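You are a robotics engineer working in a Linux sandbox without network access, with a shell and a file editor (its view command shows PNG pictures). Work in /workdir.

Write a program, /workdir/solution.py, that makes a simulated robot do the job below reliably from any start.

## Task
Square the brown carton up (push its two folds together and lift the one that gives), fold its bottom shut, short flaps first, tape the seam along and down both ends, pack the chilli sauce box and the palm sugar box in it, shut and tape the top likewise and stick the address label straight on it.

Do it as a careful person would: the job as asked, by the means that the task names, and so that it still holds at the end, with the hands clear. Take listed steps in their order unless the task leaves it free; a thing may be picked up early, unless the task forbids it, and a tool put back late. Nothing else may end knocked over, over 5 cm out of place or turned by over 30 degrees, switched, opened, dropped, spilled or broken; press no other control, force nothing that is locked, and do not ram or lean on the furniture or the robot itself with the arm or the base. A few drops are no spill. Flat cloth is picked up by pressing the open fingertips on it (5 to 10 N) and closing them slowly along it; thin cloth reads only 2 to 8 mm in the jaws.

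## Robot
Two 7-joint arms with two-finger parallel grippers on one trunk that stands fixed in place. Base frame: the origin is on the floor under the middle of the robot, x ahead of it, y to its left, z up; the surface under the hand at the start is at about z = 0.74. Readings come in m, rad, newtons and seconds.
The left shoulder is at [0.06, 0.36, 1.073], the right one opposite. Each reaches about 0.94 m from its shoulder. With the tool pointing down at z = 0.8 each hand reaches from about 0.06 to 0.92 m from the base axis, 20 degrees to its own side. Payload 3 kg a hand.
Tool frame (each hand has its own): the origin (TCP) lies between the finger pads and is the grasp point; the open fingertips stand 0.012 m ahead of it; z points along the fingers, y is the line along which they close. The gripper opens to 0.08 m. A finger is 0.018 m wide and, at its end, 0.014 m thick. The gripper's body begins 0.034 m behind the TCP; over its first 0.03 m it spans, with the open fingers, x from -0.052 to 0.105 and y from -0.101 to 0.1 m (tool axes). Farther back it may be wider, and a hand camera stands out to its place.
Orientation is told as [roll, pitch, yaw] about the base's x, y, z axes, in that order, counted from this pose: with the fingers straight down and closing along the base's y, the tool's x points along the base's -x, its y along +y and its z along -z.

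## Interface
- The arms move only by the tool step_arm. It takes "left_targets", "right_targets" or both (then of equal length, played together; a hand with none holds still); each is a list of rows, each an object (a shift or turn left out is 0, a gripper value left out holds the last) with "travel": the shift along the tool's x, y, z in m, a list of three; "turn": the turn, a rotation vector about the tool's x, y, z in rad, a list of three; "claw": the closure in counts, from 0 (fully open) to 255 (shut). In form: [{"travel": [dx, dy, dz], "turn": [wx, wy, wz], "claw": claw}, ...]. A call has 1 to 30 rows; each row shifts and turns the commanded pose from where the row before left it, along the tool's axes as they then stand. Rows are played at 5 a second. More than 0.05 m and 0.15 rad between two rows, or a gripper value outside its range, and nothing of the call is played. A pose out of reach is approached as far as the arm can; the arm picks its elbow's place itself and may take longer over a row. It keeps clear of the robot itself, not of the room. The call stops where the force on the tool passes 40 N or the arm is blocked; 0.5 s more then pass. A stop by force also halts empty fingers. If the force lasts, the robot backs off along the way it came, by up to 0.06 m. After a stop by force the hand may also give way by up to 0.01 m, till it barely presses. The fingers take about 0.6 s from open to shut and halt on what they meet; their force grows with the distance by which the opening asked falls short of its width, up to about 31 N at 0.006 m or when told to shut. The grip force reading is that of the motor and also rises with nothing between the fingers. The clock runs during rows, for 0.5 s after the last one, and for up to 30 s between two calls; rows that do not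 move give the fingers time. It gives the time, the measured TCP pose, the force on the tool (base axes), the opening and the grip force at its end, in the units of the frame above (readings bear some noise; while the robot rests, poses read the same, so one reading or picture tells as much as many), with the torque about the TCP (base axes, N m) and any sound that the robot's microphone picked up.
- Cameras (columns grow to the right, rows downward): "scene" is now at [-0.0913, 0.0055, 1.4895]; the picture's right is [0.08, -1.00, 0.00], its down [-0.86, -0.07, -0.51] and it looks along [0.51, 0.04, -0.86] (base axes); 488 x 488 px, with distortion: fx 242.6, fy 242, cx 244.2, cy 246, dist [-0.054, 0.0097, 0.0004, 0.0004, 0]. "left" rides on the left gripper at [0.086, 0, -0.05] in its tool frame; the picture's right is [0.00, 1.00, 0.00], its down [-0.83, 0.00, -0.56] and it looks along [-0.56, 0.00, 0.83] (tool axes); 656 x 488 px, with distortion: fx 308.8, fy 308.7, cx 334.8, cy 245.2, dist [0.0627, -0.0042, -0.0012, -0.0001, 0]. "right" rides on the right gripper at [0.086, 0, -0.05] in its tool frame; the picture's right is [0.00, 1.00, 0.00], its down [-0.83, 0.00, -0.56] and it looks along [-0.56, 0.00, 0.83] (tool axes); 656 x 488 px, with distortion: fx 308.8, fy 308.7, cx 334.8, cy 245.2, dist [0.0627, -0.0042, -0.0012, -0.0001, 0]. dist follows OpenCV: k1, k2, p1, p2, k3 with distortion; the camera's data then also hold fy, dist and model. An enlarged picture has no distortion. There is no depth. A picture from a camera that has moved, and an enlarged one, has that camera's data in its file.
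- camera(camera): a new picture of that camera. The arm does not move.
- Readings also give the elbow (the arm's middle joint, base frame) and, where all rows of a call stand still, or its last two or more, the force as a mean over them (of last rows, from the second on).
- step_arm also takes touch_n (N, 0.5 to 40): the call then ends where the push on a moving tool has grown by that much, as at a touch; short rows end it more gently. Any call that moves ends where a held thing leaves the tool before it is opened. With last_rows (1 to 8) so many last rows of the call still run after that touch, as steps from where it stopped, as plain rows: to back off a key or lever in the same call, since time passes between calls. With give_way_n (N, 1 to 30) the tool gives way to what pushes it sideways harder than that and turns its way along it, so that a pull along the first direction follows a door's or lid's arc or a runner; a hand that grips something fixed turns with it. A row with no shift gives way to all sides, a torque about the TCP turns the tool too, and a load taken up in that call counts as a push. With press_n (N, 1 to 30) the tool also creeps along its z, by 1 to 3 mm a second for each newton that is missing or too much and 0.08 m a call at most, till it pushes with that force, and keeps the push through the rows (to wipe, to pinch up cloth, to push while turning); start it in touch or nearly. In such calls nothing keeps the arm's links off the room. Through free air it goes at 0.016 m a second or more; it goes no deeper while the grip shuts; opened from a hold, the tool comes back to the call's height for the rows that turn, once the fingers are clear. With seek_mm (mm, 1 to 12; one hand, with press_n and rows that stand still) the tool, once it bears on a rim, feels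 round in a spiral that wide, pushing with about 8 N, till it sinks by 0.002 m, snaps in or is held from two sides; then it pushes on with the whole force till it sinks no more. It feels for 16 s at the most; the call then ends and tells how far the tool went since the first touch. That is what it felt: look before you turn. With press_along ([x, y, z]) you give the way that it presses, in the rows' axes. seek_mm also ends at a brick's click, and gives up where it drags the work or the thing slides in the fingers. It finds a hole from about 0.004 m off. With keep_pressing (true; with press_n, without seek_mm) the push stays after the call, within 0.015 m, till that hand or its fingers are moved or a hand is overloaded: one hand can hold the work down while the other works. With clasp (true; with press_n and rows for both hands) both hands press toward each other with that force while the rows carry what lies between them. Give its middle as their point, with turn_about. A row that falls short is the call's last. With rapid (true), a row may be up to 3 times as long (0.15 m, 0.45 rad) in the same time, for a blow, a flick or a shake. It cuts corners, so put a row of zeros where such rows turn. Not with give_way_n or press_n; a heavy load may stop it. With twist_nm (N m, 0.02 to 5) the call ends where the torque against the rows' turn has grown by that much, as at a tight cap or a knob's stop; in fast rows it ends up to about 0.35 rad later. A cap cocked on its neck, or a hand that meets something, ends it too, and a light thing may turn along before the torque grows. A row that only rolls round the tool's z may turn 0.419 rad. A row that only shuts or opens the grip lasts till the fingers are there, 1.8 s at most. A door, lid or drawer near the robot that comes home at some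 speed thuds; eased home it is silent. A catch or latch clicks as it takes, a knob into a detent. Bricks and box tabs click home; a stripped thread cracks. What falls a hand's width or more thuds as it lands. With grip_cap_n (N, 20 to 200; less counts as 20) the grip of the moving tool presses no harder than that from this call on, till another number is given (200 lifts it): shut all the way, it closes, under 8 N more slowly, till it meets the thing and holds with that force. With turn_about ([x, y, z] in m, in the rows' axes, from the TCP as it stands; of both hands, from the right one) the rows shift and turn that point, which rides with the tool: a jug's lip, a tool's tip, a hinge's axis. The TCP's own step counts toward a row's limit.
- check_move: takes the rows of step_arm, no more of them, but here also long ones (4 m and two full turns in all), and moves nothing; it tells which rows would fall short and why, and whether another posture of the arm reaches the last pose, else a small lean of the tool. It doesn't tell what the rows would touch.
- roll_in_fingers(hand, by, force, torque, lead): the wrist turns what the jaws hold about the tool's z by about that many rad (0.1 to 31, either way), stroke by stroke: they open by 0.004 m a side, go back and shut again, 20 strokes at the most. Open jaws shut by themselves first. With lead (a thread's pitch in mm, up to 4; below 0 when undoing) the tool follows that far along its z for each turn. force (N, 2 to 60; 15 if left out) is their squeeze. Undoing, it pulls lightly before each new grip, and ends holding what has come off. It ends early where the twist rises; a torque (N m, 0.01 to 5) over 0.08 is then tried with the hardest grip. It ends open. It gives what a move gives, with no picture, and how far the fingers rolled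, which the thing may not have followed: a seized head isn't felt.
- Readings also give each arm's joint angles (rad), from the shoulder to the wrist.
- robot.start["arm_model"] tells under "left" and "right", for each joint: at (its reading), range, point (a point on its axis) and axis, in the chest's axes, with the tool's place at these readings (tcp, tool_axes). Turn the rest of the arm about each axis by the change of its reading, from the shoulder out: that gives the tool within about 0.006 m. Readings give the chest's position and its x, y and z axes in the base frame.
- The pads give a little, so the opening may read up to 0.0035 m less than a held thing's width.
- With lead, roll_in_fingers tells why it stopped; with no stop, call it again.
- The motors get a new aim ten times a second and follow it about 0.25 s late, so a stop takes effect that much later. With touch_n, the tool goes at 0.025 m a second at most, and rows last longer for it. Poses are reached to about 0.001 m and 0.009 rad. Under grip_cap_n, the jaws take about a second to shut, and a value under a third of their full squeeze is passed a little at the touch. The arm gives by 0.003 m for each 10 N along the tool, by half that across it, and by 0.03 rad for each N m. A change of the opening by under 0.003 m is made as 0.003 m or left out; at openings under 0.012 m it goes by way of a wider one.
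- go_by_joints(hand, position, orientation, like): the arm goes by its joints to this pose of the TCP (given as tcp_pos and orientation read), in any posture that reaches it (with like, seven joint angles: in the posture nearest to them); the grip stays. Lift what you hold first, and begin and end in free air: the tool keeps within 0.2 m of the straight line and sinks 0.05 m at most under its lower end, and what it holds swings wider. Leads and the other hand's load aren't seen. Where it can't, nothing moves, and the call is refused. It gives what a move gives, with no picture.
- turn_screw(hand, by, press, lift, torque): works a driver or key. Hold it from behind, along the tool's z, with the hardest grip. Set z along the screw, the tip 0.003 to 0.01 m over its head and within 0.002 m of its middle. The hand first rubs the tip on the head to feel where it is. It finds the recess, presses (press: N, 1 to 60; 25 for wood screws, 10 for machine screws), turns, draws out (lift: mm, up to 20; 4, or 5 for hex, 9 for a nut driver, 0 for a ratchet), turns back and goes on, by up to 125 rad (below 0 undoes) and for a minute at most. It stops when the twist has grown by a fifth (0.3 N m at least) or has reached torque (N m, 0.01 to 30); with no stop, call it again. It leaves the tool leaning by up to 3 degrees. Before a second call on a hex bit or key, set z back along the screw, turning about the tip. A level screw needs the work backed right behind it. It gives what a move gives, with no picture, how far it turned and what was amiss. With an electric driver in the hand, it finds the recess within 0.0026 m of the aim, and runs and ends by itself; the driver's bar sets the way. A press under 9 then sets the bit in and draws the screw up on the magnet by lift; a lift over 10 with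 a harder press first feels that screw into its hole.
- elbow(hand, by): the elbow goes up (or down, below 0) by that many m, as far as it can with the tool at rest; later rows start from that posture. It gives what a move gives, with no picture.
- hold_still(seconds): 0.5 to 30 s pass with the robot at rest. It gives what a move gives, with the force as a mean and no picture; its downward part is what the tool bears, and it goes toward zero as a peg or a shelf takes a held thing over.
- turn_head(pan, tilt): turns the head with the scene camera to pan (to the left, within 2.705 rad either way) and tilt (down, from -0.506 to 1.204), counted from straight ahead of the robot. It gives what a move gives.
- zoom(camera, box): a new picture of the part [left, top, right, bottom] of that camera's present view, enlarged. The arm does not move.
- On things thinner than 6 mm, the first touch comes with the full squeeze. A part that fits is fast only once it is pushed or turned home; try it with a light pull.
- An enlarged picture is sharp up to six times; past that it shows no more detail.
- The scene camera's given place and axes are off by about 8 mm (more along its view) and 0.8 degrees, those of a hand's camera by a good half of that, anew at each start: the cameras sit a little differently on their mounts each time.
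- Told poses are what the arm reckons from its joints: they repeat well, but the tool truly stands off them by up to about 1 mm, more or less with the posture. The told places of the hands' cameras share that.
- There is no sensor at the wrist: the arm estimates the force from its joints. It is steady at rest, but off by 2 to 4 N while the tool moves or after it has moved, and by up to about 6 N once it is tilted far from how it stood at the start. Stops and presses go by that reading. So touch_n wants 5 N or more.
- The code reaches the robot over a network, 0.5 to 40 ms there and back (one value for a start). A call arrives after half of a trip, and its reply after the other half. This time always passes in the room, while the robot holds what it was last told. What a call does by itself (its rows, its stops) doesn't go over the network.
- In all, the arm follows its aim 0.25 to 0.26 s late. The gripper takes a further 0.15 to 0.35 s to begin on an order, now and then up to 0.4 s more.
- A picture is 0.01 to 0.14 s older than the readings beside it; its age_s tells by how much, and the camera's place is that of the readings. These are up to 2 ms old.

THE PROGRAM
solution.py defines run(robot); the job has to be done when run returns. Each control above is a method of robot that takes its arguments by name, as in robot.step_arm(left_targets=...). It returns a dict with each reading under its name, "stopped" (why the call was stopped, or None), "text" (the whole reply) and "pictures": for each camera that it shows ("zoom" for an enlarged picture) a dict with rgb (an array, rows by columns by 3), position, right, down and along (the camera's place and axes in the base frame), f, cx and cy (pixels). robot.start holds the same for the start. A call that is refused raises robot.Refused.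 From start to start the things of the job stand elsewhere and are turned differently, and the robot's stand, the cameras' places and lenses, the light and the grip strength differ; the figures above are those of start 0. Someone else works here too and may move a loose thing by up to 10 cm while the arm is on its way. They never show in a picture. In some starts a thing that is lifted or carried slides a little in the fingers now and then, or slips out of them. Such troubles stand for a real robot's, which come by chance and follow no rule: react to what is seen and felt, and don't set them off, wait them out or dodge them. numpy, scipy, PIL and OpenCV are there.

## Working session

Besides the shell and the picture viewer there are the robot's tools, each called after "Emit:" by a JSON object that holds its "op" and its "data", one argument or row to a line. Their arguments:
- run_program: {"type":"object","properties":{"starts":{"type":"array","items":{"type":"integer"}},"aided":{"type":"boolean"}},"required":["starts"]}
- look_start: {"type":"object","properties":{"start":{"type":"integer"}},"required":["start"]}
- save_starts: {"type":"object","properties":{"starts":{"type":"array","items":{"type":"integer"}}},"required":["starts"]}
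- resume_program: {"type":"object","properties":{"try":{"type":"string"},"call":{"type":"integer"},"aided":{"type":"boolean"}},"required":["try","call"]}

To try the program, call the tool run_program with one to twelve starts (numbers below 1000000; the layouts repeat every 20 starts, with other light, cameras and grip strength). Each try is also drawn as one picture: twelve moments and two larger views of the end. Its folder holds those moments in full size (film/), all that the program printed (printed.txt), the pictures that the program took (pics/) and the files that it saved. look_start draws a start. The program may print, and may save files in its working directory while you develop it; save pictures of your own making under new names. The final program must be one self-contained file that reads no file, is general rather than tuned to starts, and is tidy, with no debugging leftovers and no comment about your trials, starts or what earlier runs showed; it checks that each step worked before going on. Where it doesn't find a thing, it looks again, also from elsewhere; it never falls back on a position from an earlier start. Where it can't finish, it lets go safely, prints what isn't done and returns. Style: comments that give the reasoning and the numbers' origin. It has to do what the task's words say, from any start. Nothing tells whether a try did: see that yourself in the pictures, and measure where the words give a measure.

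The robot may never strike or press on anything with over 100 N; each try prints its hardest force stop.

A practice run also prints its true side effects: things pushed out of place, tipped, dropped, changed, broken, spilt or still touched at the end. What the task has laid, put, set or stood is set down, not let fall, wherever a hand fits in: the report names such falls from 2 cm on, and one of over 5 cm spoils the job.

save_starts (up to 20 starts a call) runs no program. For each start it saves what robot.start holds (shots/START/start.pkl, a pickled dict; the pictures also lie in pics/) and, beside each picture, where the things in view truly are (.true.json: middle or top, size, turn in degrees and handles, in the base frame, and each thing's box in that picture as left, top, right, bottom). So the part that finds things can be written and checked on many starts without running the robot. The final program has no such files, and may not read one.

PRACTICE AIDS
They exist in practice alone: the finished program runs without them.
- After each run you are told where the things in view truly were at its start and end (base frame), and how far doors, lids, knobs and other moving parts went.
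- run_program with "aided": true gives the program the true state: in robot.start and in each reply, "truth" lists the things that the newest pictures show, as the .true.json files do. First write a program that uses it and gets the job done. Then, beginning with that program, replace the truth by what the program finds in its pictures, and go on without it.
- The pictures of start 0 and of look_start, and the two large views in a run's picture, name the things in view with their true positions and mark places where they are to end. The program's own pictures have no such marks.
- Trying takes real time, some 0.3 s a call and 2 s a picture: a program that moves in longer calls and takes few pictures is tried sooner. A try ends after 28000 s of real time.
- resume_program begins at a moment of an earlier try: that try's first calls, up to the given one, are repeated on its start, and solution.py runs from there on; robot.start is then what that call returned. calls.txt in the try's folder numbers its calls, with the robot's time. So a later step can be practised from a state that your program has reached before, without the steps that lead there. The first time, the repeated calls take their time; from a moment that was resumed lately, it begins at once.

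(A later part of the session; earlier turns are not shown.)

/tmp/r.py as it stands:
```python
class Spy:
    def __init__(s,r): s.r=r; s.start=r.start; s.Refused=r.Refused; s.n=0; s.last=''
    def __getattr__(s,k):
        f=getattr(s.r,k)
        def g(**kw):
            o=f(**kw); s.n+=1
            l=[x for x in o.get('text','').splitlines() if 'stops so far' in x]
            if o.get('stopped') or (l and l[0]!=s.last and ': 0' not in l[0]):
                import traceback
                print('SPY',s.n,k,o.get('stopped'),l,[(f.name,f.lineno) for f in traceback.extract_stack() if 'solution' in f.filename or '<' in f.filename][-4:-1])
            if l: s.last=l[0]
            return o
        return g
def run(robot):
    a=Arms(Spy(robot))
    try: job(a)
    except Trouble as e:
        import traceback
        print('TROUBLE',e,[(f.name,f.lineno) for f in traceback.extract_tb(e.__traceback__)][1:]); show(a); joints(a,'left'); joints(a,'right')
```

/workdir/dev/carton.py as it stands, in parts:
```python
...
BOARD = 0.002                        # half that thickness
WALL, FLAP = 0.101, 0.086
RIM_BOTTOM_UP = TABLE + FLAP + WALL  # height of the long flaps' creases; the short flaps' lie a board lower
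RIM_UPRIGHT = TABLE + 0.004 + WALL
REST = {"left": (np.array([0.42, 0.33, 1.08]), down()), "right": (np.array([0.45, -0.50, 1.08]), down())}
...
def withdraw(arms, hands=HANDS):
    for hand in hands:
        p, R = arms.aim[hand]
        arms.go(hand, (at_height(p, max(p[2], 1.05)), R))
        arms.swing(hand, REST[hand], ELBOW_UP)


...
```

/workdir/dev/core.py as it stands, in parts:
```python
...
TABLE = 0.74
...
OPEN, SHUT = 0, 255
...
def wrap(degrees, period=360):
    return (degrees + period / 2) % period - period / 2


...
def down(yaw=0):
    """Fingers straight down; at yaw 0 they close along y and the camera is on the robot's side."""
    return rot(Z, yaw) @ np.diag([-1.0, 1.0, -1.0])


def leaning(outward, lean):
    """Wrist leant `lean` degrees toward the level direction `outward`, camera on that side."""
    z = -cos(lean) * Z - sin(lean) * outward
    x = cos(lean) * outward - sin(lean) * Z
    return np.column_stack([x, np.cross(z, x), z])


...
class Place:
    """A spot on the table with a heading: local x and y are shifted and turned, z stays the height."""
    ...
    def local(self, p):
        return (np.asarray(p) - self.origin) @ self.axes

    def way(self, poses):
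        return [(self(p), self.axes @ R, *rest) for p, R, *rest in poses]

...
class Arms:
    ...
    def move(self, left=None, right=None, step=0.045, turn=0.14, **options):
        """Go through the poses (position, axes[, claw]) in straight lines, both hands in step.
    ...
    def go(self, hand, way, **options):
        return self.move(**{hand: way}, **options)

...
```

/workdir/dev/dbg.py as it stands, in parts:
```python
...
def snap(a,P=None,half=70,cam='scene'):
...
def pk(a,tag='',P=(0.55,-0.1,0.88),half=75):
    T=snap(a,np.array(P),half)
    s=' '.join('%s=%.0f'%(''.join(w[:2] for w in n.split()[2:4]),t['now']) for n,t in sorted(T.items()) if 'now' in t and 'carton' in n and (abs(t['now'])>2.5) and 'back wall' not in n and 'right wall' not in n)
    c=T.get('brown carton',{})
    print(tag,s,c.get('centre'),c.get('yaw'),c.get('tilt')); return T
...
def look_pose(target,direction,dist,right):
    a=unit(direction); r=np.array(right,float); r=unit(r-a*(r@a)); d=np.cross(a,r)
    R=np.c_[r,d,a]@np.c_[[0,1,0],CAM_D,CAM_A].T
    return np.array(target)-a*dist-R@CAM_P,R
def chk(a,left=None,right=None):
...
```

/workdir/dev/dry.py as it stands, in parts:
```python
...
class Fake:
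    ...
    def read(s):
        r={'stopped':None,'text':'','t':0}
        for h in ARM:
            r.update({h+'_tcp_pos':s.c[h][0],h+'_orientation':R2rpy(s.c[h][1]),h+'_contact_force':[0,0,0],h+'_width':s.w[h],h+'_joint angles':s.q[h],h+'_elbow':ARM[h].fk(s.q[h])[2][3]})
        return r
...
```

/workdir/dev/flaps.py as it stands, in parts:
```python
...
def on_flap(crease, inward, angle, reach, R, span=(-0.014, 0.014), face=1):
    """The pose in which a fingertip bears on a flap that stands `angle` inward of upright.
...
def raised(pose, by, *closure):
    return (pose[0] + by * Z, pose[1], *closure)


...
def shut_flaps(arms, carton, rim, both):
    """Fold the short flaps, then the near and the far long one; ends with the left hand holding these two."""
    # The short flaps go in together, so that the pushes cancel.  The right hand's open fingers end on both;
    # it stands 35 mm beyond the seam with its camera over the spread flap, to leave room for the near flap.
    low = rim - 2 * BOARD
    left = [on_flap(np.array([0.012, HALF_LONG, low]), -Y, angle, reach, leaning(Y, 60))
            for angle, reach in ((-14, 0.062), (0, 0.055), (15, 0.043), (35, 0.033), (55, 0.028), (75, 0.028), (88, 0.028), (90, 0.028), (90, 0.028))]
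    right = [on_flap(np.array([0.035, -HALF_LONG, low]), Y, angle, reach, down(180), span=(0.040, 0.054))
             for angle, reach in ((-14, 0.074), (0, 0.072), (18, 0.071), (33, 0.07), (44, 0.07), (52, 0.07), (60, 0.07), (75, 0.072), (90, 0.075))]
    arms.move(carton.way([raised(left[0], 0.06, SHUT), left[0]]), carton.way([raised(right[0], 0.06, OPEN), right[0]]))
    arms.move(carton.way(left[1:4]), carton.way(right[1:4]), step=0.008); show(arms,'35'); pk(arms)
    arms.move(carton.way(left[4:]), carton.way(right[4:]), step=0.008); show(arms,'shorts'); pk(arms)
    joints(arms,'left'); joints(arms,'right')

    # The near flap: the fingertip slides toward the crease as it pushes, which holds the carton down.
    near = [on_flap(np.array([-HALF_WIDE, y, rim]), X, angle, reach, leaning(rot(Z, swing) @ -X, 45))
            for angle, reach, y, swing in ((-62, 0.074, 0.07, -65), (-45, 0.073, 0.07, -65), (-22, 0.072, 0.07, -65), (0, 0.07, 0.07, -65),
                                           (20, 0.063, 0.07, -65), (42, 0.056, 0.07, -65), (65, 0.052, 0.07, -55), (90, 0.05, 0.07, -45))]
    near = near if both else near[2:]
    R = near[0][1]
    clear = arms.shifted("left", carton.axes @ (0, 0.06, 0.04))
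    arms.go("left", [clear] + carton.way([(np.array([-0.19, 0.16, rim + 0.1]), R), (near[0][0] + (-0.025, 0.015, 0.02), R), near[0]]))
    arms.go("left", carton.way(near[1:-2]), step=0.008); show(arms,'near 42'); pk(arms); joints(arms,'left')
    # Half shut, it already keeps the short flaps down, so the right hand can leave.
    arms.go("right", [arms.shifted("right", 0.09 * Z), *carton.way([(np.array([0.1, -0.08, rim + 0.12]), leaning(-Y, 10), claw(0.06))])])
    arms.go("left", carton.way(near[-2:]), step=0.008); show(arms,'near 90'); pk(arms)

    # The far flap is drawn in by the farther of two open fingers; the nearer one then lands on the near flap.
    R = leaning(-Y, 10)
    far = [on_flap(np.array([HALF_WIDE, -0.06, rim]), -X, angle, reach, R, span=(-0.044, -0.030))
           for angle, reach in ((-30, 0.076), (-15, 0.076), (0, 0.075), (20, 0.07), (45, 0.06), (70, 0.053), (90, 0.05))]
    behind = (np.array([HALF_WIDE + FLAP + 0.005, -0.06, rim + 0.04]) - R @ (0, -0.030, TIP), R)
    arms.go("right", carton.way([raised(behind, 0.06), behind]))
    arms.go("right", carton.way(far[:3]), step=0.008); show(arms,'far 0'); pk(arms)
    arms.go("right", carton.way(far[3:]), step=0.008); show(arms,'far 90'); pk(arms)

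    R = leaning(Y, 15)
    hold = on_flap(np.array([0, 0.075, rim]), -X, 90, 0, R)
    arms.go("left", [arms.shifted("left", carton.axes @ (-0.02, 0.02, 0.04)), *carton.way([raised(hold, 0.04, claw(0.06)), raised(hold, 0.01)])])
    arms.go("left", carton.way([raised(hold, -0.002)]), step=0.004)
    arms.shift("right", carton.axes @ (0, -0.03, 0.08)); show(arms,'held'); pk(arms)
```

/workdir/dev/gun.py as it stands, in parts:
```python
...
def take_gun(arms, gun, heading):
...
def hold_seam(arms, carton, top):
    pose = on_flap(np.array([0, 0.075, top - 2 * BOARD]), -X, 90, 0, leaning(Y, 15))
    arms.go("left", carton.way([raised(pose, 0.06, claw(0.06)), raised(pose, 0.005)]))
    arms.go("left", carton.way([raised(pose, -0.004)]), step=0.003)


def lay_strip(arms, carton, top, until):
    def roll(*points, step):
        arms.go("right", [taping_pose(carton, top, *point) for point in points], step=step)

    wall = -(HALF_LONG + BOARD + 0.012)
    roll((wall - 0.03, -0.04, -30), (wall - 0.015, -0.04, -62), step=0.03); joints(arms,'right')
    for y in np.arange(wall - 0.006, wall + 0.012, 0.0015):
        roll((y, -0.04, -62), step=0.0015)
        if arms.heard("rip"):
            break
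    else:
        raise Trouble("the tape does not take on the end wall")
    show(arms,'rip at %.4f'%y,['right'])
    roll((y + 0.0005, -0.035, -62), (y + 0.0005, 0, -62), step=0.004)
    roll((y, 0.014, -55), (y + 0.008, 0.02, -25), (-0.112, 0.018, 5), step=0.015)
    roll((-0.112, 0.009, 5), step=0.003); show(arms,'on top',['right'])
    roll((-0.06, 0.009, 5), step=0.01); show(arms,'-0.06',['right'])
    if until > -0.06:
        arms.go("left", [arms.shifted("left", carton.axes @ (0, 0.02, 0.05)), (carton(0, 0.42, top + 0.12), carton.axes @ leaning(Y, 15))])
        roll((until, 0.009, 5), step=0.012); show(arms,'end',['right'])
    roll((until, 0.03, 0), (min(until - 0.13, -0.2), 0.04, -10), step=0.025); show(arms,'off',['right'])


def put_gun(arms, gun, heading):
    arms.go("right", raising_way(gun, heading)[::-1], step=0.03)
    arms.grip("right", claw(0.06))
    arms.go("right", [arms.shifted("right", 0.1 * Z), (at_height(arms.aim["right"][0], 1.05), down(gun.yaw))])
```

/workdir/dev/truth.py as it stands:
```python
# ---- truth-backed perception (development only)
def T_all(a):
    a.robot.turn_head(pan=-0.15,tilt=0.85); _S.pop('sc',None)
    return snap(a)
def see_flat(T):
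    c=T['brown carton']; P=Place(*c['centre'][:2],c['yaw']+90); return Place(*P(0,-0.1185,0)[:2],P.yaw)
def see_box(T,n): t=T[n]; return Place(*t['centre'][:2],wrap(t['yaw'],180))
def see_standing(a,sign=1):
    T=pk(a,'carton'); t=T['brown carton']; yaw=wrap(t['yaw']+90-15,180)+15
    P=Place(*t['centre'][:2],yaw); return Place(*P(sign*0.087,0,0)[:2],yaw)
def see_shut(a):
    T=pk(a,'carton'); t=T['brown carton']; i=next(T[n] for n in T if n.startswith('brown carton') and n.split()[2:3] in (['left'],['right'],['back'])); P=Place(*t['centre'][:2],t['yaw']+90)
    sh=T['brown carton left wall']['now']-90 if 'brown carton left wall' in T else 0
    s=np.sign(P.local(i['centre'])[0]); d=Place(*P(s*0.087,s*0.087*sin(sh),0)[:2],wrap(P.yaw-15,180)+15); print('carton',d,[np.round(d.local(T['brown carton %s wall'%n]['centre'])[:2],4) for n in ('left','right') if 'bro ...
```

Emit:
{"op": "resume_program", "data": {
  "try": "066_start21",
  "call": 239,
  "aided": true
}}

```text
start 21: the program ran to its end; ended at 405 s after 9 calls; force stops 0; side effects: none; picture: runs/067_start21/film.png
truly, at the start (base frame, m): brown carton middle [0.568, -0.043, 0.742], turned -82.0 degrees; chilli sauce box middle [0.486, 0.154, 0.775], turned 1.0 degrees; brown carton inside top [0.524, -0.049, 0.828], turned -82.0 degrees; palm sugar box middle [0.529, 0.325, 0.765], turned 56.0 degrees; address label middle [0.673, 0.227, 0.815], turned -98.0 degrees; label feeder middle [0.699, 0.223, 0.777], turned -98.0 degrees; brown carton back wall middle [0.592, -0.211, 0.752], turned to 178.0 degrees (shut 90.0, open 0.0); brown carton back top flap middle [0.685, -0.198, 0.752], turned to 0.0 degrees (shut 90.0, open 0.0); brown carton front top flap middle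 [0.661, -0.029, 0.742], turned to 0.0 degrees (shut 90.0, open 0.0); brown carton left wall middle [0.564, -0.008, 0.749], turned to 2.0 degrees (shut 90.0, open 0.0); brown carton left top flap middle [0.653, 0.005, 0.749], turned to 0.0 degrees (shut 90.0, open 0.0); brown carton back bottom flap middle [0.499, -0.224, 0.752], turned to 0.0 degrees (shut 90.0, open 0.0); leaflet middle [0.899, -0.094, 0.873], turned -103.0 degrees; brown carton front bottom flap middle [0.476, -0.056, 0.742], turned to 0.0 degrees (shut 90.0, open 0.0); brown carton left bottom flap middle [0.474, -0.02, 0.749], turned to 0.0 degrees (shut 90.0, open 0.0); jar lid middle [0.615, 0.67, 0.755], turned -90.0 degrees
truly, at the end (base frame, m): brown carton middle [0.451, -0.103, 0.792], turned 104.0 degrees; chilli sauce box middle [0.594, -0.09, 0.782], turned -76.0 degrees; brown carton inside top [0.535, -0.083, 0.748], turned 104.0 degrees; palm sugar box middle [0.508, -0.114, 0.772], turned 105.0 degrees; address label middle [0.673, 0.227, 0.815], turned -98.0 degrees; brown carton right top flap middle [0.505, 0.039, 0.882], turned to 0.0 degrees (shut 90.0, open 0.0); brown carton left top flap middle [0.563, -0.198, 0.882], turned to 0.0 degrees (shut 90.0, open 0.0); brown carton right wall middle [0.506, 0.039, 0.792], turned to 87.7 degrees (shut 90.0, open 0.0); brown carton left wall middle [0.563, -0.198, 0.792], turned to 87.7 degrees (shut 90.0, open 0.0); brown carton back top flap middle [0.647, -0.049, 0.875], turned to -42.8 degrees (shut 90.0, open 0.0); brown carton front top flap middle [0.422, -0.11, 0.874], turned to -43.3 degrees (shut 90.0, open 0.0); brown carton right bottom flap middle [0.517, -0.003, 0.745], turned to 89.7 degrees (shut 90.0, open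 0.0); brown carton left bottom flap middle [0.552, -0.157, 0.745], turned to 89.7 degrees (shut 90.0, open 0.0); brown carton back wall middle [0.618, -0.056, 0.792], turned to 92.3 degrees (shut 90.0, open 0.0); brown carton back bottom flap middle [0.576, -0.066, 0.742], turned to 90.0 degrees (shut 90.0, open 0.0); brown carton front bottom flap middle [0.493, -0.093, 0.742], turned to 90.0 degrees (shut 90.0, open 0.0)
truly, parts that move: brown carton back wall turns from 90 (shut) to 0 (open) degrees: 178 at the start, 92.2 to 178 on the way, 92.3 at the end; brown carton back top flap turns from 90 (shut) to 0 (open) degrees: 0 at the start, -87.9 to 0.8 on the way, -42.8 at the end; brown carton front top flap turns from 90 (shut) to 0 (open) degrees: 0 at the start, -88.1 to 0.7 on the way, -43.3 at the end; brown carton left wall turns from 90 (shut) to 0 (open) degrees: 2 at the start, 2 to 87.8 on the way, 87.7 at the end; brown carton left top flap turns from 90 (shut) to 0 (open) degrees: 0 at the start, 0 to 0 on the way, 0 at the end; brown carton back bottom flap turns from 90 (shut) to 0 (open) degrees: 0 at the start, 0 to 90 on the way, 90 at the end; brown carton front bottom flap turns from 90 (shut) to 0 (open) degrees: 0 at the start, 0 to 90 on the way, 90 at the end; brown carton left bottom flap turns from 90 (shut) to 0 (open) degrees: 0 at the start, 0 to 89.7 on the way, 89.7 at the end
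SPY 1 step_arm None ['stops so far: 1, the hardest at 40 N'] [('withdraw', 301), ('go', 173), ('move', 140)]
carton frto=-43 lewa=88 [0.451, -0.103, 0.792] 104.0 90
carton (0.5363, -0.0853, 14.0 deg) [array([-0.0013, -0.1158]), array([0.0007, 0.128 ])]
TROUBLE right hand out of reach, approached as far as the arm can: row 20 (row 20: joint 2, 7 at its end (1 is at the shoulder); short by 0.019 m and 0.14 rad) [('job', 608), ('shut_flaps', 473), ('move', 154)]
 l:[0.504 0.081 0.972] F[-0.3 -0.9 -0.4] w0.0 r:[ 0.581 -0.208  0.99 ] F[0.6 0.8 0.5] w0.0799
left q [ 1.36 -0.   -0.93  2.49  1.74  0.71 -2.31] elbow [0.14 0.33 1.39]
right q [-1.64 -1.72  1.22  2.07  1.54  1.95  2.07] elbow [ 0.16 -0.05  1.05]
```

```bash
cd /workdir/dev; python3 - <<'EOF'
s=open('truth.py').read()
i=s.index('def see_shut')
s=s[:i]+'''def see_shut(a):
    T=pk(a,'carton'); t=T['brown carton']; yaw=wrap(t['yaw']+90-15,180)+15
    W=[T['brown carton %s wall'%n]['centre'] for n in ('left','right') if 'brown carton %s wall'%n in T]
    if len(W)==2: d=Place(*np.mean(W,0)[:2],yaw)
    else:
        P=Place(*t['centre'][:2],yaw); i=next(T[n] for n in T if n.startswith('brown carton') and n.split()[2:3] in (['left'],['right'],['back']))
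        d=Place(*P(np.sign(P.local(i['centre'])[0])*0.087,0,0)[:2],yaw); print('one wall only')
    print('carton',d); return d
'''
open('truth.py','w').write(s)
s=open('flaps.py').read()
s=s.replace('''    arms.move(carton.way([raised(left[0], 0.06, SHUT), left[0]]), carton.way([raised(right[0], 0.06, OPEN), right[0]]))
''','''    arms.go("right", (arms.aim["right"][0], down(90)))  # the wrist can only get round this way
    arms.move(carton.way([raised(left[0], 0.06, SHUT), left[0]]), carton.way([raised(right[0], 0.06, OPEN), right[0]]))
''')
open('flaps.py','w').write(s)
EOF
cat > /tmp/x.py <<'EOF'
def job(a):
    work=Place(0.53,-0.08,15); top=0.849; gun=Place(0.695,-0.485,22)
    withdraw(a); T=T_all(a); c=see_shut(a)
    shut_flaps(a,c,RIM_UPRIGHT,True)
    c=see_shut(a)
EOF
./mk.sh core.py dbg.py truth.py boxes.py carton.py flaps.py gun.py /tmp/r.py /tmp/x.py
```

```text
616 /workdir/solution.py
```

Emit:
{"op": "resume_program", "data": {
  "try": "066_start21",
  "call": 239,
  "aided": true
}}

```text
start 21: the program ran to its end; ended at 436 s after 26 calls; force stops 0; side effects: kit carton back top is still touched; kit carton front top is still touched; picture: runs/068_start21/film.png
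truly, at the start (base frame, m): brown carton middle [0.568, -0.043, 0.742], turned -82.0 degrees; chilli sauce box middle [0.486, 0.154, 0.775], turned 1.0 degrees; brown carton inside top [0.524, -0.049, 0.828], turned -82.0 degrees; palm sugar box middle [0.529, 0.325, 0.765], turned 56.0 degrees; address label middle [0.673, 0.227, 0.815], turned -98.0 degrees; label feeder middle [0.699, 0.223, 0.777], turned -98.0 degrees; brown carton back wall middle [0.592, -0.211, 0.752], turned to 178.0 degrees (shut 90.0, open 0.0); brown carton back top flap middle [0.685, -0.198, 0.752], turned to 0.0 degrees (shut 90.0, open 0.0); brown carton front top flap middle [0.661, -0.029, 0.742], turned to 0.0 degrees (shut 90.0, open 0.0); brown carton left wall middle [0.564, -0.008, 0.749], turned to 2.0 degrees (shut 90.0, open 0.0); brown carton left top flap middle [0.653, 0.005, 0.749], turned to 0.0 degrees (shut 90.0, open 0.0); brown carton back bottom flap middle [0.499, -0.224, 0.752], turned to 0.0 degrees (shut 90.0, open 0.0); leaflet middle [0.899, -0.094, 0.873], turned -103.0 degrees; brown carton front bottom flap middle [0.476, -0.056, 0.742], turned to 0.0 degrees (shut 90.0, open 0.0); brown carton left bottom flap middle [0.474, -0.02, 0.749], turned to 0.0 degrees (shut 90.0, open 0.0); jar lid middle [0.615, 0.67, 0.755], turned -90.0 degrees
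truly, at the end (base frame, m): brown carton middle [0.454, -0.104, 0.792], turned 103.0 degrees; chilli sauce box middle [0.596, -0.091, 0.782], turned -76.0 degrees; palm sugar box middle [0.51, -0.114, 0.772], turned 104.0 degrees; address label middle [0.673, 0.227, 0.815], turned -98.0 degrees; brown carton left top flap middle [0.554, -0.157, 0.839], turned to 89.6 degrees (shut 90.0, open 0.0); brown carton right top flap middle [0.521, -0.004, 0.839], turned to 89.6 degrees (shut 90.0, open 0.0); brown carton front top flap middle [0.496, -0.094, 0.847], turned to 85.2 degrees (shut 90.0, open 0.0); brown carton back top flap middle [0.579, -0.067, 0.847], turned to 85.3 degrees (shut 90.0, open 0.0); brown carton left wall middle [0.566, -0.199, 0.792], turned to 87.7 degrees (shut 90.0, open 0.0); brown carton right wall middle [0.509, 0.038, 0.792], turned to 87.7 degrees (shut 90.0, open 0.0); brown carton back wall middle [0.621, -0.057, 0.792], turned to 92.3 degrees (shut 90.0, open 0.0); label feeder middle [0.699, 0.223, 0.777], turned -98.0 degrees; leaflet middle [0.899, -0.094, 0.873], turned -103.0 degrees; red tape gun middle [0.698, -0.485, 0.769], turned 22.0 degrees
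truly, parts that move: brown carton back wall turns from 90 (shut) to 0 (open) degrees: 178 at the start, 92.3 to 178 on the way, 92.3 at the end; brown carton back top flap turns from 90 (shut) to 0 (open) degrees: 0 at the start, -42.8 to 85.3 on the way, 85.3 at the end; brown carton front top flap turns from 90 (shut) to 0 (open) degrees: 0 at the start, -44.5 to 85.4 on the way, 85.2 at the end; brown carton left wall turns from 90 (shut) to 0 (open) degrees: 2 at the start, 2 to 87.8 on the way, 87.7 at the end; brown carton left top flap turns from 90 (shut) to 0 (open) degrees: 0 at the start, 0 to 89.6 on the way, 89.6 at the end; brown carton back bottom flap turns from 90 (shut) to 0 (open) degrees: 0 at the start, 0 to 0 on the way, 0 at the end; brown carton front bottom flap turns from 90 (shut) to 0 (open) degrees: 0 at the start, 0 to 90 on the way, 90 at the end; brown carton left bottom flap turns from 90 (shut) to 0 (open) degrees: 0 at the start, 0 to 89.7 on the way, 89.7 at the end
SPY 1 step_arm None ['stops so far: 1, the hardest at 40 N'] [('withdraw', 305), ('go', 173), ('move', 140)]
carton frto=-43 lewa=88 [0.451, -0.103, 0.792] 104.0 90
carton (0.5345, -0.0795, 14.0 deg)
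35 l:[0.516 0.035 0.88 ] F[-1.7  3.7  8.5] w0.0 r:[ 0.58  -0.115  0.915] F[-1.2 -4.8  0.3] w0.0799
 bato=-43 frbo=90 frto=-43 lebo=90 leto=30 lewa=88 ribo=90 rito=29 [0.451, -0.103, 0.792] 104.0 90
shorts l:[0.518 0.023 0.858] F[-0.4  0.4 -1.3] w0.0 r:[ 0.57  -0.072  0.856] F[ 0.2 -3.7  6.8] w0.0799
 bato=-43 frbo=90 frto=-43 leto=88 lewa=88 ribo=90 rito=88 [0.451, -0.103, 0.792] 104.0 90
left q [ 1.3   0.54 -0.82  2.34  2.12  1.09 -2.49] elbow [0.17 0.17 1.32]
right q [ 0.62  0.43 -0.11  2.09  0.07  0.62 -2.92] elbow [ 0.23 -0.25  1.33]
near 42 l:[ 0.452 -0.02   0.906] F[-2.5 -2.2  4.2] w0.0 r:[ 0.57  -0.071  0.856] F[-0.7 -1.1  4.6] w0.0799
 bato=-43 frbo=90 frto=33 leto=88 lewa=88 ribo=90 rito=88 [0.454, -0.104, 0.792] 103.0 90
left q [-0.93 -0.82  1.8   2.43  2.26  0.66 -1.71] elbow [-0.02  0.12  1.28]
near 90 l:[ 0.473 -0.017  0.865] F[ 3.  -3.   8.2] w0.0 r:[ 0.651 -0.134  0.964] F[-0.2 -1.6 -0.2] w0.06
 bato=-43 frto=82 leto=90 lewa=88 ribo=90 rito=89 [0.454, -0.104, 0.792] 103.0 90
far 0 l:[ 0.473 -0.016  0.865] F[ 3.1 -2.7  7. ] w0.0 r:[ 0.608 -0.126  0.93 ] F[ 2.5 -0.7  0. ] w0.0605
 frto=83 leto=90 lewa=88 ribo=90 rito=89 [0.454, -0.104, 0.792] 103.0 90
far 90 l:[ 0.472 -0.017  0.863] F[ 2.9 -0.8  3.4] w0.0 r:[ 0.551 -0.14   0.863] F[-1.5 -1.   8.4] w0.0593
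 bato=85 frto=85 leto=90 lewa=88 ribo=90 rito=90 [0.454, -0.104, 0.792] 103.0 90
TROUBLE left hand out of reach, approached as far as the arm can: row 8 (row 8: the arm would meet the other arm; short by 0.008 m and 0.122 rad) [('job', 613), ('shut_flaps', 507), ('go', 173), ('move', 154)]
 l:[ 0.496 -0.004  0.903] F[-0.3 -2.2 -0.8] w0.06 r:[ 0.551 -0.14   0.863] F[-0.8 -1.1  8.6] w0.0595
left q [-1.52 -0.39  2.27  2.3   1.17  0.41 -1.34] elbow [0.12 0.19 1.35]
right q [ 0.68  0.32 -0.28  2.26  0.47  0.59 -1.79] elbow [ 0.21 -0.27  1.35]
```

```bash
cd /workdir; grep -A1 -E "^(far 90|held|near 90)" runs/04[5-8]_start21/printed.txt | cut -c1-220; grep -n "bato\|frto\|babo" runs/06[0-3]_start21/printed.txt | cut -c1-160 | head
```

```text
runs/045_start21/printed.txt:near 90 l:[ 0.47  -0.016  0.944] F[-0.8 -1.4 -0.8] w0.0 r:[ 0.649 -0.13   1.047] F[-0.1  0.   2. ] w0.06
runs/045_start21/printed.txt- babo=-43 frbo=4 lebo=54 lewa=90 ribo=52 [0.503, -0.09, 0.876] -81.0 90
--
runs/047_start21/printed.txt:near 90 l:[ 0.464 -0.019  0.947] F[ 0.8 -2.7  7.3] w0.0 r:[ 0.646 -0.129  1.047] F[ 0.5 -0.6  1.9] w0.06
runs/047_start21/printed.txt- babo=-43 frbo=86 lebo=90 lewa=88 ribo=89 [0.44, -0.086, 0.876] -73.0 90
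--
runs/047_start21/printed.txt:far 90 l:[ 0.463 -0.019  0.945] F[ 2.4 -2.1  3.5] w0.0 r:[ 0.545 -0.139  0.945] F[-1.1 -0.6  7.2] w0.0595
runs/047_start21/printed.txt- babo=87 frbo=88 lebo=90 lewa=88 ribo=90 [0.437, -0.085, 0.876] -75.0 90
runs/047_start21/printed.txt:held l:[ 0.505 -0.004  0.944] F[ 0.  -1.5  6.6] w0.0595 r:[ 0.553 -0.168  1.022] F[-0.3 -2.2  0.6] w0.06
runs/047_start21/printed.txt- babo=89 frbo=89 lebo=90 lewa=88 ribo=90 [0.437, -0.085, 0.876] -75.0 90
--
runs/048_start21/printed.txt:near 90 l:[ 0.464 -0.019  0.948] F[ 0.5 -4.7  5.9] w0.0 r:[ 0.645 -0.128  1.047] F[ 0.5 -0.3  0.5] w0.06
runs/048_start21/printed.txt- babo=-43 frbo=85 lebo=90 lewa=88 ribo=89 [0.444, -0.096, 0.877] -73.0 90
--
runs/048_start21/printed.txt:far 90 l:[ 0.464 -0.018  0.945] F[ 1.8 -3.3  1.6] w0.0 r:[ 0.545 -0.139  0.945] F[-1.3 -1.1  8. ] w0.0593
runs/048_start21/printed.txt- babo=87 frbo=88 lebo=90 lewa=88 ribo=90 [0.44, -0.093, 0.876] -76.0 90
runs/048_start21/printed.txt:held l:[ 0.504 -0.004  0.944] F[-1.4 -1.   7.5] w0.0595 r:[ 0.553 -0.168  1.021] F[ 0.9 -0.5 -0.3] w0.06
runs/048_start21/printed.txt- babo=88 frbo=88 lebo=90 lewa=88 ribo=90 [0.441, -0.093, 0.876] -76.0 90
runs/060_start21/printed.txt:22: babo=90 frbo=90 lebo=90 lewa=88 ribo=90 [0.441, -0.093, 0.876] -76.0 90
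runs/062_start21/printed.txt:8: babo=90 frbo=90 lebo=90 lewa=88 ribo=90 [0.437, -0.079, 0.876] -77.0 90
runs/062_start21/printed.txt:13: babo=90 frbo=90 lebo=90 lewa=88 ribo=90 [0.483, -0.153, 0.876] -30.0 90
runs/062_start21/printed.txt:18: babo=90 frbo=90 lebo=90 lewa=88 ribo=90 [0.609, -0.114, 0.876] 60.0 90
runs/062_start21/printed.txt:23: babo=90 frbo=90 lebo=90 lewa=88 ribo=90 [0.619, -0.054, 0.876] 107.0 90
runs/063_start21/printed.txt:1:carton babo=90 frbo=90 lebo=90 lewa=88 ribo=90 [0.612, -0.063, 0.876] 104.0 90
runs/063_start21/printed.txt:11:carton babo=90 frbo=90 lebo=90 lewa=88 ribo=90 [0.612, -0.063, 0.876] 104.0 90
runs/063_start21/printed.txt:17:air babo=90 frbo=90 lebo=90 lewa=88 ribo=90 [0.57, -0.073, 0.756] 105.0 1
runs/063_start21/printed.txt:21:air babo=90 frbo=90 lebo=90 lewa=88 ribo=90 [0.451, -0.103, 0.794] 103.0 84
```

```bash
cd /workdir/dev; python3 - <<'EOF'
s=open('carton.py').read()
s=s.replace("RIM_UPRIGHT = TABLE + 0.004 + WALL","RIM_UPRIGHT = TABLE + BOARD + WALL")
open('carton.py','w').write(s)
s=open('flaps.py').read()
s=s.replace('''    R = leaning(Y, 15)
    hold =''','''    R = leaning(Y, 25)
    hold =''').replace("leaning(-Y, 10)","leaning(-Y, 13)")
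open('flaps.py','w').write(s)
s=open('gun.py').read()
s=s.replace("leaning(Y, 15)","leaning(Y, 25)").replace("(-0.112, 0.018, 5)","(-0.120, 0.018, 5)").replace("roll((-0.112, 0.009, 5)","roll((-0.120, 0.009, 5)")
open('gun.py','w').write(s)
s=open('dbg.py').read()
print(s.count('def pk'))
EOF
cat > /tmp/x.py <<'EOF'
def job(a):
    work=Place(0.53,-0.08,15); top=0.847; gun=Place(0.695,-0.485,22)
    withdraw(a); T=T_all(a); c=see_shut(a); g=see_box(T,'red tape gun'); print(g)
    shut_flaps(a,c,RIM_UPRIGHT,True)
    c=see_shut(a)
    take_gun(a,gun,c.yaw)
    lay_strip(a,c,top,0.112)
    put_gun(a,gun,c.yaw)
    withdraw(a); c=see_shut(a)
    a.go('right',look_pose(c(0,-0.124,0.82), c.axes@(0,0.7,-0.7), 0.25, c.axes@-X)); snap(a,cam='right')
    withdraw(a,['right'])
EOF
./mk.sh core.py dbg.py truth.py boxes.py carton.py flaps.py gun.py /tmp/r.py /tmp/x.py; cat /workdir/runs/063_start21/solution.py | tail -25
```

```text
1
622 /workdir/solution.py
    arms.grip("right", claw(0.06))
    arms.go("right", [arms.shifted("right", 0.1 * Z), (at_height(arms.aim["right"][0], 1.05), down(gun.yaw))])


def run(robot):
    a=Arms(robot)
    try: job(a)
    except Trouble as e:
        import traceback
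        print('TROUBLE',e,[f.lineno for f in traceback.extract_tb(e.__traceback__)]); show(a); joints(a,'left'); joints(a,'right')


def job(a):
    work=Place(0.53,-0.08,15); top=0.931; gun=Place(0.695,-0.485,22)
    c=see_shut(a)
    hold_seam(a,c,top); take_gun(a,gun,c.yaw); lay_strip(a,c,top,-0.06); put_gun(a,gun,c.yaw)
    a.shift('left',0.1*Z); c=see_shut(a)
    a.move(*clasp_hands(c,(-0.05,1.05),90,-30,0.1)); joints(a,'left'); joints(a,'right')
    tip_over(a,c,work,(0.089,0.191),(-0.05,0.877),(90,180),(0,0))
    a.move(*clasp_hands(work,(0.0155,0.87),135,0,0.05))
    tip_over(a,work,work,(0.0955,0.178),(0.0155,0.87),(90,180),(0,20))
    a.move([a.shifted('left',work.axes@(0,0.05,0.2)),(work(0,0.25,1.08),work.axes@down(0))],[a.shifted('right',work.axes@(0,-0.05,0.2)),(work(0,-0.25,1.08),work.axes@down(0))])
    c=see_shut(a)
```

Emit:
{"op": "resume_program", "data": {
  "try": "066_start21",
  "call": 239,
  "aided": true
}}

```text
start 21: the program ran to its end; ended at 436 s after 26 calls; force stops 0; side effects: kit carton back top is still touched; kit carton front top is still touched; picture: runs/069_start21/film.png
truly, at the start (base frame, m): brown carton middle [0.568, -0.043, 0.742], turned -82.0 degrees; chilli sauce box middle [0.486, 0.154, 0.775], turned 1.0 degrees; brown carton inside top [0.524, -0.049, 0.828], turned -82.0 degrees; palm sugar box middle [0.529, 0.325, 0.765], turned 56.0 degrees; address label middle [0.673, 0.227, 0.815], turned -98.0 degrees; label feeder middle [0.699, 0.223, 0.777], turned -98.0 degrees; brown carton back wall middle [0.592, -0.211, 0.752], turned to 178.0 degrees (shut 90.0, open 0.0); brown carton back top flap middle [0.685, -0.198, 0.752], turned to 0.0 degrees (shut 90.0, open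 0.0); brown carton front top flap middle [0.661, -0.029, 0.742], turned to 0.0 degrees (shut 90.0, open 0.0); brown carton left wall middle [0.564, -0.008, 0.749], turned to 2.0 degrees (shut 90.0, open 0.0); brown carton left top flap middle [0.653, 0.005, 0.749], turned to 0.0 degrees (shut 90.0, open 0.0); brown carton back bottom flap middle [0.499, -0.224, 0.752], turned to 0.0 degrees (shut 90.0, open 0.0); leaflet middle [0.899, -0.094, 0.873], turned -103.0 degrees; brown carton front bottom flap middle [0.476, -0.056, 0.742], turned to 0.0 degrees (shut 90.0, open 0.0); brown carton left bottom flap middle [0.474, -0.02, 0.749], turned to 0.0 degrees (shut 90.0, open 0.0); jar lid middle [0.615, 0.67, 0.755], turned -90.0 degrees
truly, at the end (base frame, m): brown carton middle [0.455, -0.104, 0.792], turned 103.0 degrees; chilli sauce box middle [0.598, -0.091, 0.782], turned -76.0 degrees; palm sugar box middle [0.511, -0.115, 0.772], turned 104.0 degrees; address label middle [0.673, 0.227, 0.815], turned -98.0 degrees; brown carton left top flap middle [0.556, -0.158, 0.839], turned to 89.7 degrees (shut 90.0, open 0.0); brown carton right top flap middle [0.523, -0.004, 0.839], turned to 89.7 degrees (shut 90.0, open 0.0); brown carton front top flap middle [0.497, -0.094, 0.846], turned to 86.5 degrees (shut 90.0, open 0.0); brown carton back top flap middle [0.581, -0.068, 0.845], turned to 86.9 degrees (shut 90.0, open 0.0); brown carton left wall middle [0.567, -0.2, 0.792], turned to 87.7 degrees (shut 90.0, open 0.0); brown carton right wall middle [0.511, 0.038, 0.792], turned to 87.7 degrees (shut 90.0, open 0.0); brown carton back wall middle [0.623, -0.058, 0.792], turned to 92.3 degrees (shut 90.0, open 0.0); label feeder middle [0.699, 0.223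, 0.777], turned -98.0 degrees; leaflet middle [0.899, -0.094, 0.873], turned -103.0 degrees; red tape gun middle [0.698, -0.485, 0.769], turned 22.0 degrees
truly, parts that move: brown carton back wall turns from 90 (shut) to 0 (open) degrees: 178 at the start, 92.3 to 178 on the way, 92.3 at the end; brown carton back top flap turns from 90 (shut) to 0 (open) degrees: 0 at the start, -42.8 to 87.2 on the way, 86.9 at the end; brown carton front top flap turns from 90 (shut) to 0 (open) degrees: 0 at the start, -45.3 to 87.3 on the way, 86.5 at the end; brown carton left wall turns from 90 (shut) to 0 (open) degrees: 2 at the start, 2 to 87.8 on the way, 87.7 at the end; brown carton left top flap turns from 90 (shut) to 0 (open) degrees: 0 at the start, 0 to 89.7 on the way, 89.7 at the end; brown carton back bottom flap turns from 90 (shut) to 0 (open) degrees: 0 at the start, 0 to 0 on the way, 0 at the end; brown carton front bottom flap turns from 90 (shut) to 0 (open) degrees: 0 at the start, 0 to 90 on the way, 90 at the end; brown carton left bottom flap turns from 90 (shut) to 0 (open) degrees: 0 at the start, 0 to 89.7 on the way, 89.7 at the end
SPY 1 step_arm None ['stops so far: 1, the hardest at 40 N'] [('withdraw', 305), ('go', 173), ('move', 140)]
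carton frto=-43 lewa=88 [0.451, -0.103, 0.792] 104.0 90
carton (0.5345, -0.0795, 14.0 deg)
(0.6980, -0.4850, 22.0 deg)
35 l:[0.516 0.036 0.878] F[-2.2  4.4 10.3] w0.0 r:[ 0.58  -0.116  0.914] F[-0.5 -4.8  0.1] w0.0799
 bato=-43 frbo=90 frto=-43 lebo=90 leto=30 lewa=88 ribo=90 rito=30 [0.451, -0.103, 0.792] 104.0 90
shorts l:[0.518 0.023 0.855] F[ 0.3 -0.4 -0.2] w0.0 r:[ 0.57  -0.072  0.854] F[ 0.4 -4.1  7.1] w0.0797
 bato=-43 frbo=90 frto=-43 leto=89 lewa=88 ribo=90 rito=90 [0.451, -0.103, 0.792] 104.0 90
left q [ 1.3   0.55 -0.82  2.34  2.14  1.09 -2.5 ] elbow [0.17 0.17 1.31]
right q [ 0.62  0.44 -0.11  2.09  0.07  0.63 -2.91] elbow [ 0.23 -0.25  1.32]
near 42 l:[ 0.451 -0.02   0.904] F[-1.4 -1.9  1.8] w0.0 r:[ 0.57  -0.072  0.854] F[-0.4 -1.8  5.8] w0.0799
 bato=-43 frbo=90 frto=33 leto=89 lewa=88 ribo=90 rito=90 [0.455, -0.104, 0.792] 103.0 90
left q [-0.93 -0.83  1.8   2.43  2.27  0.66 -1.71] elbow [-0.02  0.12  1.27]
near 90 l:[ 0.472 -0.017  0.863] F[ 3.3 -4.8  8.5] w0.0 r:[ 0.652 -0.134  0.963] F[-0.2 -1.1  0.5] w0.06
 bato=-43 frto=85 leto=90 lewa=88 ribo=90 rito=89 [0.455, -0.104, 0.792] 103.0 90
far 0 l:[ 0.472 -0.016  0.862] F[ 3.  -3.7  6.1] w0.0 r:[ 0.608 -0.127  0.93 ] F[ 1.8 -0.7  0.3] w0.0605
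 frto=86 leto=90 lewa=88 ribo=90 rito=89 [0.455, -0.104, 0.792] 103.0 90
far 90 l:[ 0.472 -0.016  0.862] F[ 2.8 -3.5  4.3] w0.0 r:[ 0.551 -0.141  0.862] F[-1.6 -1.4  7.6] w0.0593
 bato=87 frto=87 leto=90 lewa=88 ribo=90 rito=90 [0.455, -0.104, 0.792] 103.0 90
TROUBLE left hand out of reach, approached as far as the arm can: row 10 (row 10: the arm would meet the other arm; short by 0.029 m and 0.0 rad) [('job', 613), ('shut_flaps', 507), ('go', 173), ('move', 154)]
 l:[ 0.512 -0.003  0.899] F[ 0.3 -1.8 -0.6] w0.06 r:[ 0.551 -0.141  0.862] F[-2.2 -1.4  9.9] w0.0595
left q [-1.3  -0.77  1.88  2.21  1.52  0.92 -1.7 ] elbow [0.07 0.11 1.28]
right q [ 0.63  0.32 -0.24  2.26  0.54  0.6  -1.86] elbow [ 0.21 -0.27  1.35]
```

```bash
cd /workdir/dev; cat kin.py dry.py
```

```text
import numpy as np, pickle, sys
sys.path.insert(0,'/workdir/dev')
from base import *
class Arm:
    def __init__(s,m,chest=np.array([0,0,1.073])):
        s.q0=np.array(m['at']); s.lim=np.array(m['range']); s.pt=np.array(m['point'])+chest
        s.ax=np.array([unit(a) for a in m['axis']]); s.tcp=np.array(m['tcp'])+chest; s.R=np.array(m['tool_axes']).T
        u,_,v=np.linalg.svd(s.R); s.R=u@v
    def fk(s,q):
        R=np.eye(3);t=np.zeros(3);P=[];A=[]
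        Rs=Rot.from_rotvec(s.ax*(q-s.q0)[:,None]).as_matrix()
        for i in range(7):
            P.append(R@s.pt[i]+t);A.append(R@s.ax[i])
            t=t+R@(s.pt[i]-Rs[i]@s.pt[i]);R=R@Rs[i]
        return R@s.tcp+t,R@s.R,np.array(P),np.array(A)
    def ik(s,p,R,q,it=30,null=0.1):
        q=q.copy(); mid=s.lim.mean(1); half=(s.lim[:,1]-s.lim[:,0])/2
        for k in range(it):
            p0,Ra,P,A=s.fk(q)
            e=np.r_[p-p0,0.3*Rot.from_matrix(R@Ra.T).as_rotvec()]
            J=np.r_[np.cross(A,p0-P).T,0.3*A.T]
            Ji=J.T@np.linalg.inv(J@J.T+1e-4*np.eye(6))
            u=(q-mid)/half
            g=-null*u**5/half*(k<it-6)*3
            dq=Ji@e+(np.eye(7)-Ji@J)@g
            q=np.clip(q+dq*min(1,0.3/max(1e-9,np.abs(dq).max())),s.lim[:,0],s.lim[:,1])
            if k>8 and np.linalg.norm(e)<1e-4 and np.abs(dq).max()<2e-3: break
        p0,Ra,P,A=s.fk(q)
        return q,np.linalg.norm(p-p0)+0.3*Rot.from_matrix(R@Ra.T).magnitude()
    def margin(s,q): return np.minimum(q-s.lim[:,0],s.lim[:,1]-q)
    def path(s,way,q=None,verbose=False):
        q=s.q0.copy() if q is None else q; p0,Ra,_,_=s.fk(q); worst=0; mm=np.ones(7)*9; out=[]
        for p,R in [w[:2] for w in way]:
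            rv=Rot.from_matrix(Ra.T@R).as_rotvec(); n=int(max(np.linalg.norm(p-p0)/0.06,np.linalg.norm(rv)/0.25))+1; w=0
            for j in range(1,n+1):
                q,e=s.ik(p0+(p-p0)*j/n,Ra@Rot.from_rotvec(rv*j/n).as_matrix(),q); w=max(w,e); mm=np.minimum(mm,s.margin(q))
            p0,Ra=p,R; out.append((w,q.copy())); worst=max(worst,w)
            if verbose: print('  p',np.round(p,3),'err %.3f'%w,'q',np.round(q,2),'elbow',np.round(s.fk(q)[2][3],2))
        return worst,mm,out
D=pickle.load(open('/workdir/shots/4/start.pkl','rb'))
ARM={h:Arm(D['arm_model'][h]) for h in('left','right')}
"""kinematic dry run: python3 dry.py  (imports /workdir/solution.py; its dry(a,work) is played for several work places)"""
import sys,runpy,traceback; sys.path.insert(0,'/workdir/dev')
import numpy as np
from kin import ARM,Rot,R2rpy
def segd(a,b,c,d):
    t=np.linspace(0,1,8)[:,None]; P=a+t*(b-a); Q=c+t*(d-c)
    return np.linalg.norm(P[:,None]-Q[None],axis=2).min()
class Fake:
    def __init__(s):
        s.q={h:ARM[h].q0.copy() for h in ARM}; s.c={h:ARM[h].fk(s.q[h])[:2] for h in ARM}; s.log={}; s.w={h:.08 for h in ARM}; s.start=s.read()
    def read(s):
        r={'stopped':None,'text':'','t':0}
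        for h in ARM:
            r.update({h+'_tcp_pos':s.c[h][0],h+'_orientation':R2rpy(s.c[h][1]),h+'_contact_force':[0,0,0],h+'_width':s.w[h],h+'_joint angles':s.q[h],h+'_elbow':ARM[h].fk(s.q[h])[2][3]})
        return r
    def step_arm(s,left_targets=None,right_targets=None,**k):
        fr=[f for f in traceback.extract_stack() if f.filename.endswith('solution.py') and f.name not in('move','go','shift','grip')][-1]
        key=(fr.name,fr.lineno); T={'left':left_targets,'right':right_targets}
        n=len(left_targets or right_targets); acc=0
        for i in range(n):
            for h in ARM:
                if not T[h]: continue
                row=T[h][i]; p,R=s.c[h]
                tr,tu=np.array(row.get('travel',[0,0,0])),np.array(row.get('turn',[0,0,0.]))
                assert np.linalg.norm(tr)<=0.05 and np.linalg.norm(tu)<=0.15
                s.c[h]=(p+R@tr,R@Rot.from_rotvec(tu).as_matrix()); acc+=np.linalg.norm(tr)/0.05+np.linalg.norm(tu)/0.2
            if acc<1 and i<n-1: continue
            acc=0; L={}
            for h in ARM:
                if T[h]:
                    s.q[h],e=ARM[h].ik(*s.c[h],s.q[h],it=14,null=0.06); m=ARM[h].margin(s.q[h])
                    o=s.log.setdefault(key+(h,),[0,9,0,9,None]); o[0]=max(o[0],e)
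                    if m.min()<o[1]: o[1]=m.min(); o[2]=m.argmin()+1; o[4]=s.q[h].copy()
                p,R,P,A=ARM[h].fk(s.q[h]); L[h]=[P[0],P[3],P[4],p-0.21*R[:,2],p-0.1*R[:,2]]
            d=min(segd(L['left'][i],L['left'][i+1],L['right'][j],L['right'][j+1]) for i in range(4) for j in range(4))
            for h in ARM:
                if key+(h,) in s.log: s.log[key+(h,)][3]=min(s.log[key+(h,)][3],d)
        return s.read()
    def hold_still(s,**k): return s.read()
    def turn_head(s,**k): return s.read()
    def go_by_joints(s,hand,position,orientation,like=None):
        from base import rpy2R
        s.c[hand]=(np.array(position),rpy2R(orientation)); s.q[hand],e=ARM[hand].ik(*s.c[hand],np.array(like,float),it=60,null=0.0); 
        if e>1e-3: print('go_by_joints unreachable',e)
        return s.read()
def one(w):
    G=runpy.run_path('/workdir/solution.py'); g=G['dry'].__globals__
    for n in('show','pk','joints','snap','gk'): g[n]=lambda *a,**k:None
    f=Fake(); G['dry'](G['Arms'](f),G['Place'](*w)); out=[str(w)]
    for k,o in f.log.items():
        if o[0]>0.004 or o[1]<LIM or o[3]<0.15: out.append('   %s:%d %s err %.3f margin %.2f (q%d) gap %.2f q %s'%(*k,*o[:4],np.round(o[4],1)))
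    return '\n'.join(out[:MAXN])
LIM=0.12; MAXN=7
if __name__=='__main__':
    from multiprocessing import Pool
    W=[eval(x) for x in sys.argv[1:]] or [(0.53,-0.08,15),(0.47,-0.08,15),(0.52,-0.25,15),(0.605,-0.11,15),(0.55,-0.25,15)]
    for r in Pool(2).map(one,W): print(r)
```

```bash
cd /workdir/dev; tail -2 ../runs/069_start21/calls.txt; cat > /tmp/x.py <<'EOF'
def job(a):
    c=Place(0.538,-0.081,13); rim=RIM_UPRIGHT
    for y in (0.06,0.075,0.09,0.105):
        for lean in (5,15,25,35):
            R=leaning(Y,lean); hold=on_flap(np.array([0,y,rim]),-X,90,0,R)
            t=chk(a,c.way([raised(hold,0.04),hold])); print(y,lean,t[:150].replace('\n',' '))
    snap(a)
EOF
./mk.sh core.py dbg.py truth.py boxes.py carton.py flaps.py gun.py /tmp/r.py /tmp/x.py
```

```text
264 433.3 s zoom
265 435.8 s step_arm
618 /workdir/solution.py
```

Emit:
{"op": "resume_program", "data": {
  "try": "069_start21",
  "call": 265,
  "aided": true
}}

```text
start 21: the program ran to its end; ended at 436 s after 17 calls; force stops 0; side effects: kit carton back top is still touched; kit carton front top is still touched; picture: runs/070_start21/film.png
truly, at the start (base frame, m): brown carton middle [0.568, -0.043, 0.742], turned -82.0 degrees; chilli sauce box middle [0.486, 0.154, 0.775], turned 1.0 degrees; brown carton inside top [0.524, -0.049, 0.828], turned -82.0 degrees; palm sugar box middle [0.529, 0.325, 0.765], turned 56.0 degrees; address label middle [0.673, 0.227, 0.815], turned -98.0 degrees; label feeder middle [0.699, 0.223, 0.777], turned -98.0 degrees; brown carton back wall middle [0.592, -0.211, 0.752], turned to 178.0 degrees (shut 90.0, open 0.0); brown carton back top flap middle [0.685, -0.198, 0.752], turned to 0.0 degrees (shut 90.0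, open 0.0); brown carton front top flap middle [0.661, -0.029, 0.742], turned to 0.0 degrees (shut 90.0, open 0.0); brown carton left wall middle [0.564, -0.008, 0.749], turned to 2.0 degrees (shut 90.0, open 0.0); brown carton left top flap middle [0.653, 0.005, 0.749], turned to 0.0 degrees (shut 90.0, open 0.0); brown carton back bottom flap middle [0.499, -0.224, 0.752], turned to 0.0 degrees (shut 90.0, open 0.0); leaflet middle [0.899, -0.094, 0.873], turned -103.0 degrees; brown carton front bottom flap middle [0.476, -0.056, 0.742], turned to 0.0 degrees (shut 90.0, open 0.0); brown carton left bottom flap middle [0.474, -0.02, 0.749], turned to 0.0 degrees (shut 90.0, open 0.0); jar lid middle [0.615, 0.67, 0.755], turned -90.0 degrees
truly, at the end (base frame, m): brown carton middle [0.455, -0.104, 0.792], turned 103.0 degrees; chilli sauce box middle [0.598, -0.091, 0.782], turned -76.0 degrees; palm sugar box middle [0.511, -0.115, 0.772], turned 104.0 degrees; address label middle [0.673, 0.227, 0.815], turned -98.0 degrees; brown carton left top flap middle [0.556, -0.158, 0.839], turned to 89.7 degrees (shut 90.0, open 0.0); brown carton right top flap middle [0.523, -0.004, 0.839], turned to 89.7 degrees (shut 90.0, open 0.0); brown carton front top flap middle [0.497, -0.094, 0.846], turned to 86.5 degrees (shut 90.0, open 0.0); brown carton back top flap middle [0.581, -0.068, 0.845], turned to 86.9 degrees (shut 90.0, open 0.0); brown carton left wall middle [0.567, -0.2, 0.792], turned to 87.7 degrees (shut 90.0, open 0.0); brown carton right wall middle [0.511, 0.038, 0.792], turned to 87.7 degrees (shut 90.0, open 0.0); brown carton back wall middle [0.623, -0.058, 0.792], turned to 92.3 degrees (shut 90.0, open 0.0); label feeder middle [0.699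, 0.223, 0.777], turned -98.0 degrees; leaflet middle [0.899, -0.094, 0.873], turned -103.0 degrees; red tape gun middle [0.698, -0.485, 0.769], turned 22.0 degrees
truly, parts that move: brown carton back wall turns from 90 (shut) to 0 (open) degrees: 178 at the start, 92.3 to 178 on the way, 92.3 at the end; brown carton back top flap turns from 90 (shut) to 0 (open) degrees: 0 at the start, -42.8 to 87.2 on the way, 86.9 at the end; brown carton front top flap turns from 90 (shut) to 0 (open) degrees: 0 at the start, -45.3 to 87.3 on the way, 86.5 at the end; brown carton left wall turns from 90 (shut) to 0 (open) degrees: 2 at the start, 2 to 87.8 on the way, 87.7 at the end; brown carton left top flap turns from 90 (shut) to 0 (open) degrees: 0 at the start, 0 to 89.7 on the way, 89.7 at the end; brown carton back bottom flap turns from 90 (shut) to 0 (open) degrees: 0 at the start, 0 to 0 on the way, 0 at the end; brown carton front bottom flap turns from 90 (shut) to 0 (open) degrees: 0 at the start, 0 to 0 on the way, 0 at the end; brown carton left bottom flap turns from 90 (shut) to 0 (open) degrees: 0 at the start, 0 to 0 on the way, 0 at the end
0.06 5 left hand would fall short: row 1, 2 (row 1: the arm would meet the other arm; short by 0.011 m and 0.175 rad; another posture of the arm reaches the 
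0.06 15 left hand would fall short: row 1, 2 (row 1: the arm would meet the other arm; short by 0.004 m and 0.035 rad; another posture of the arm reaches the 
0.06 25 left hand would fall short: row 1, 2 (row 1: the arm would meet the other arm; short by 0.019 m and 0.017 rad; another posture of the arm reaches the 
0.06 35 every row is in reach
0.075 5 left hand would fall short: row 1, 2 (row 1: the arm would meet the other arm; short by 0.001 m and 0.052 rad; another posture of the arm reaches the 
0.075 15 left hand would fall short: row 2 (row 2: the arm would meet the other arm; short by 0.02 m and 0.0 rad; another posture of the arm reaches the last p
0.075 25 left hand would fall short: row 2 (row 2: the arm would meet the other arm; short by 0.02 m and 0.0 rad; another posture of the arm reaches the last p
0.075 35 every row is in reach
0.09 5 every row is in reach
0.09 15 every row is in reach
0.09 25 every row is in reach
0.09 35 every row is in reach
0.105 5 every row is in reach
0.105 15 every row is in reach
0.105 25 every row is in reach
0.105 35 every row is in reach
```

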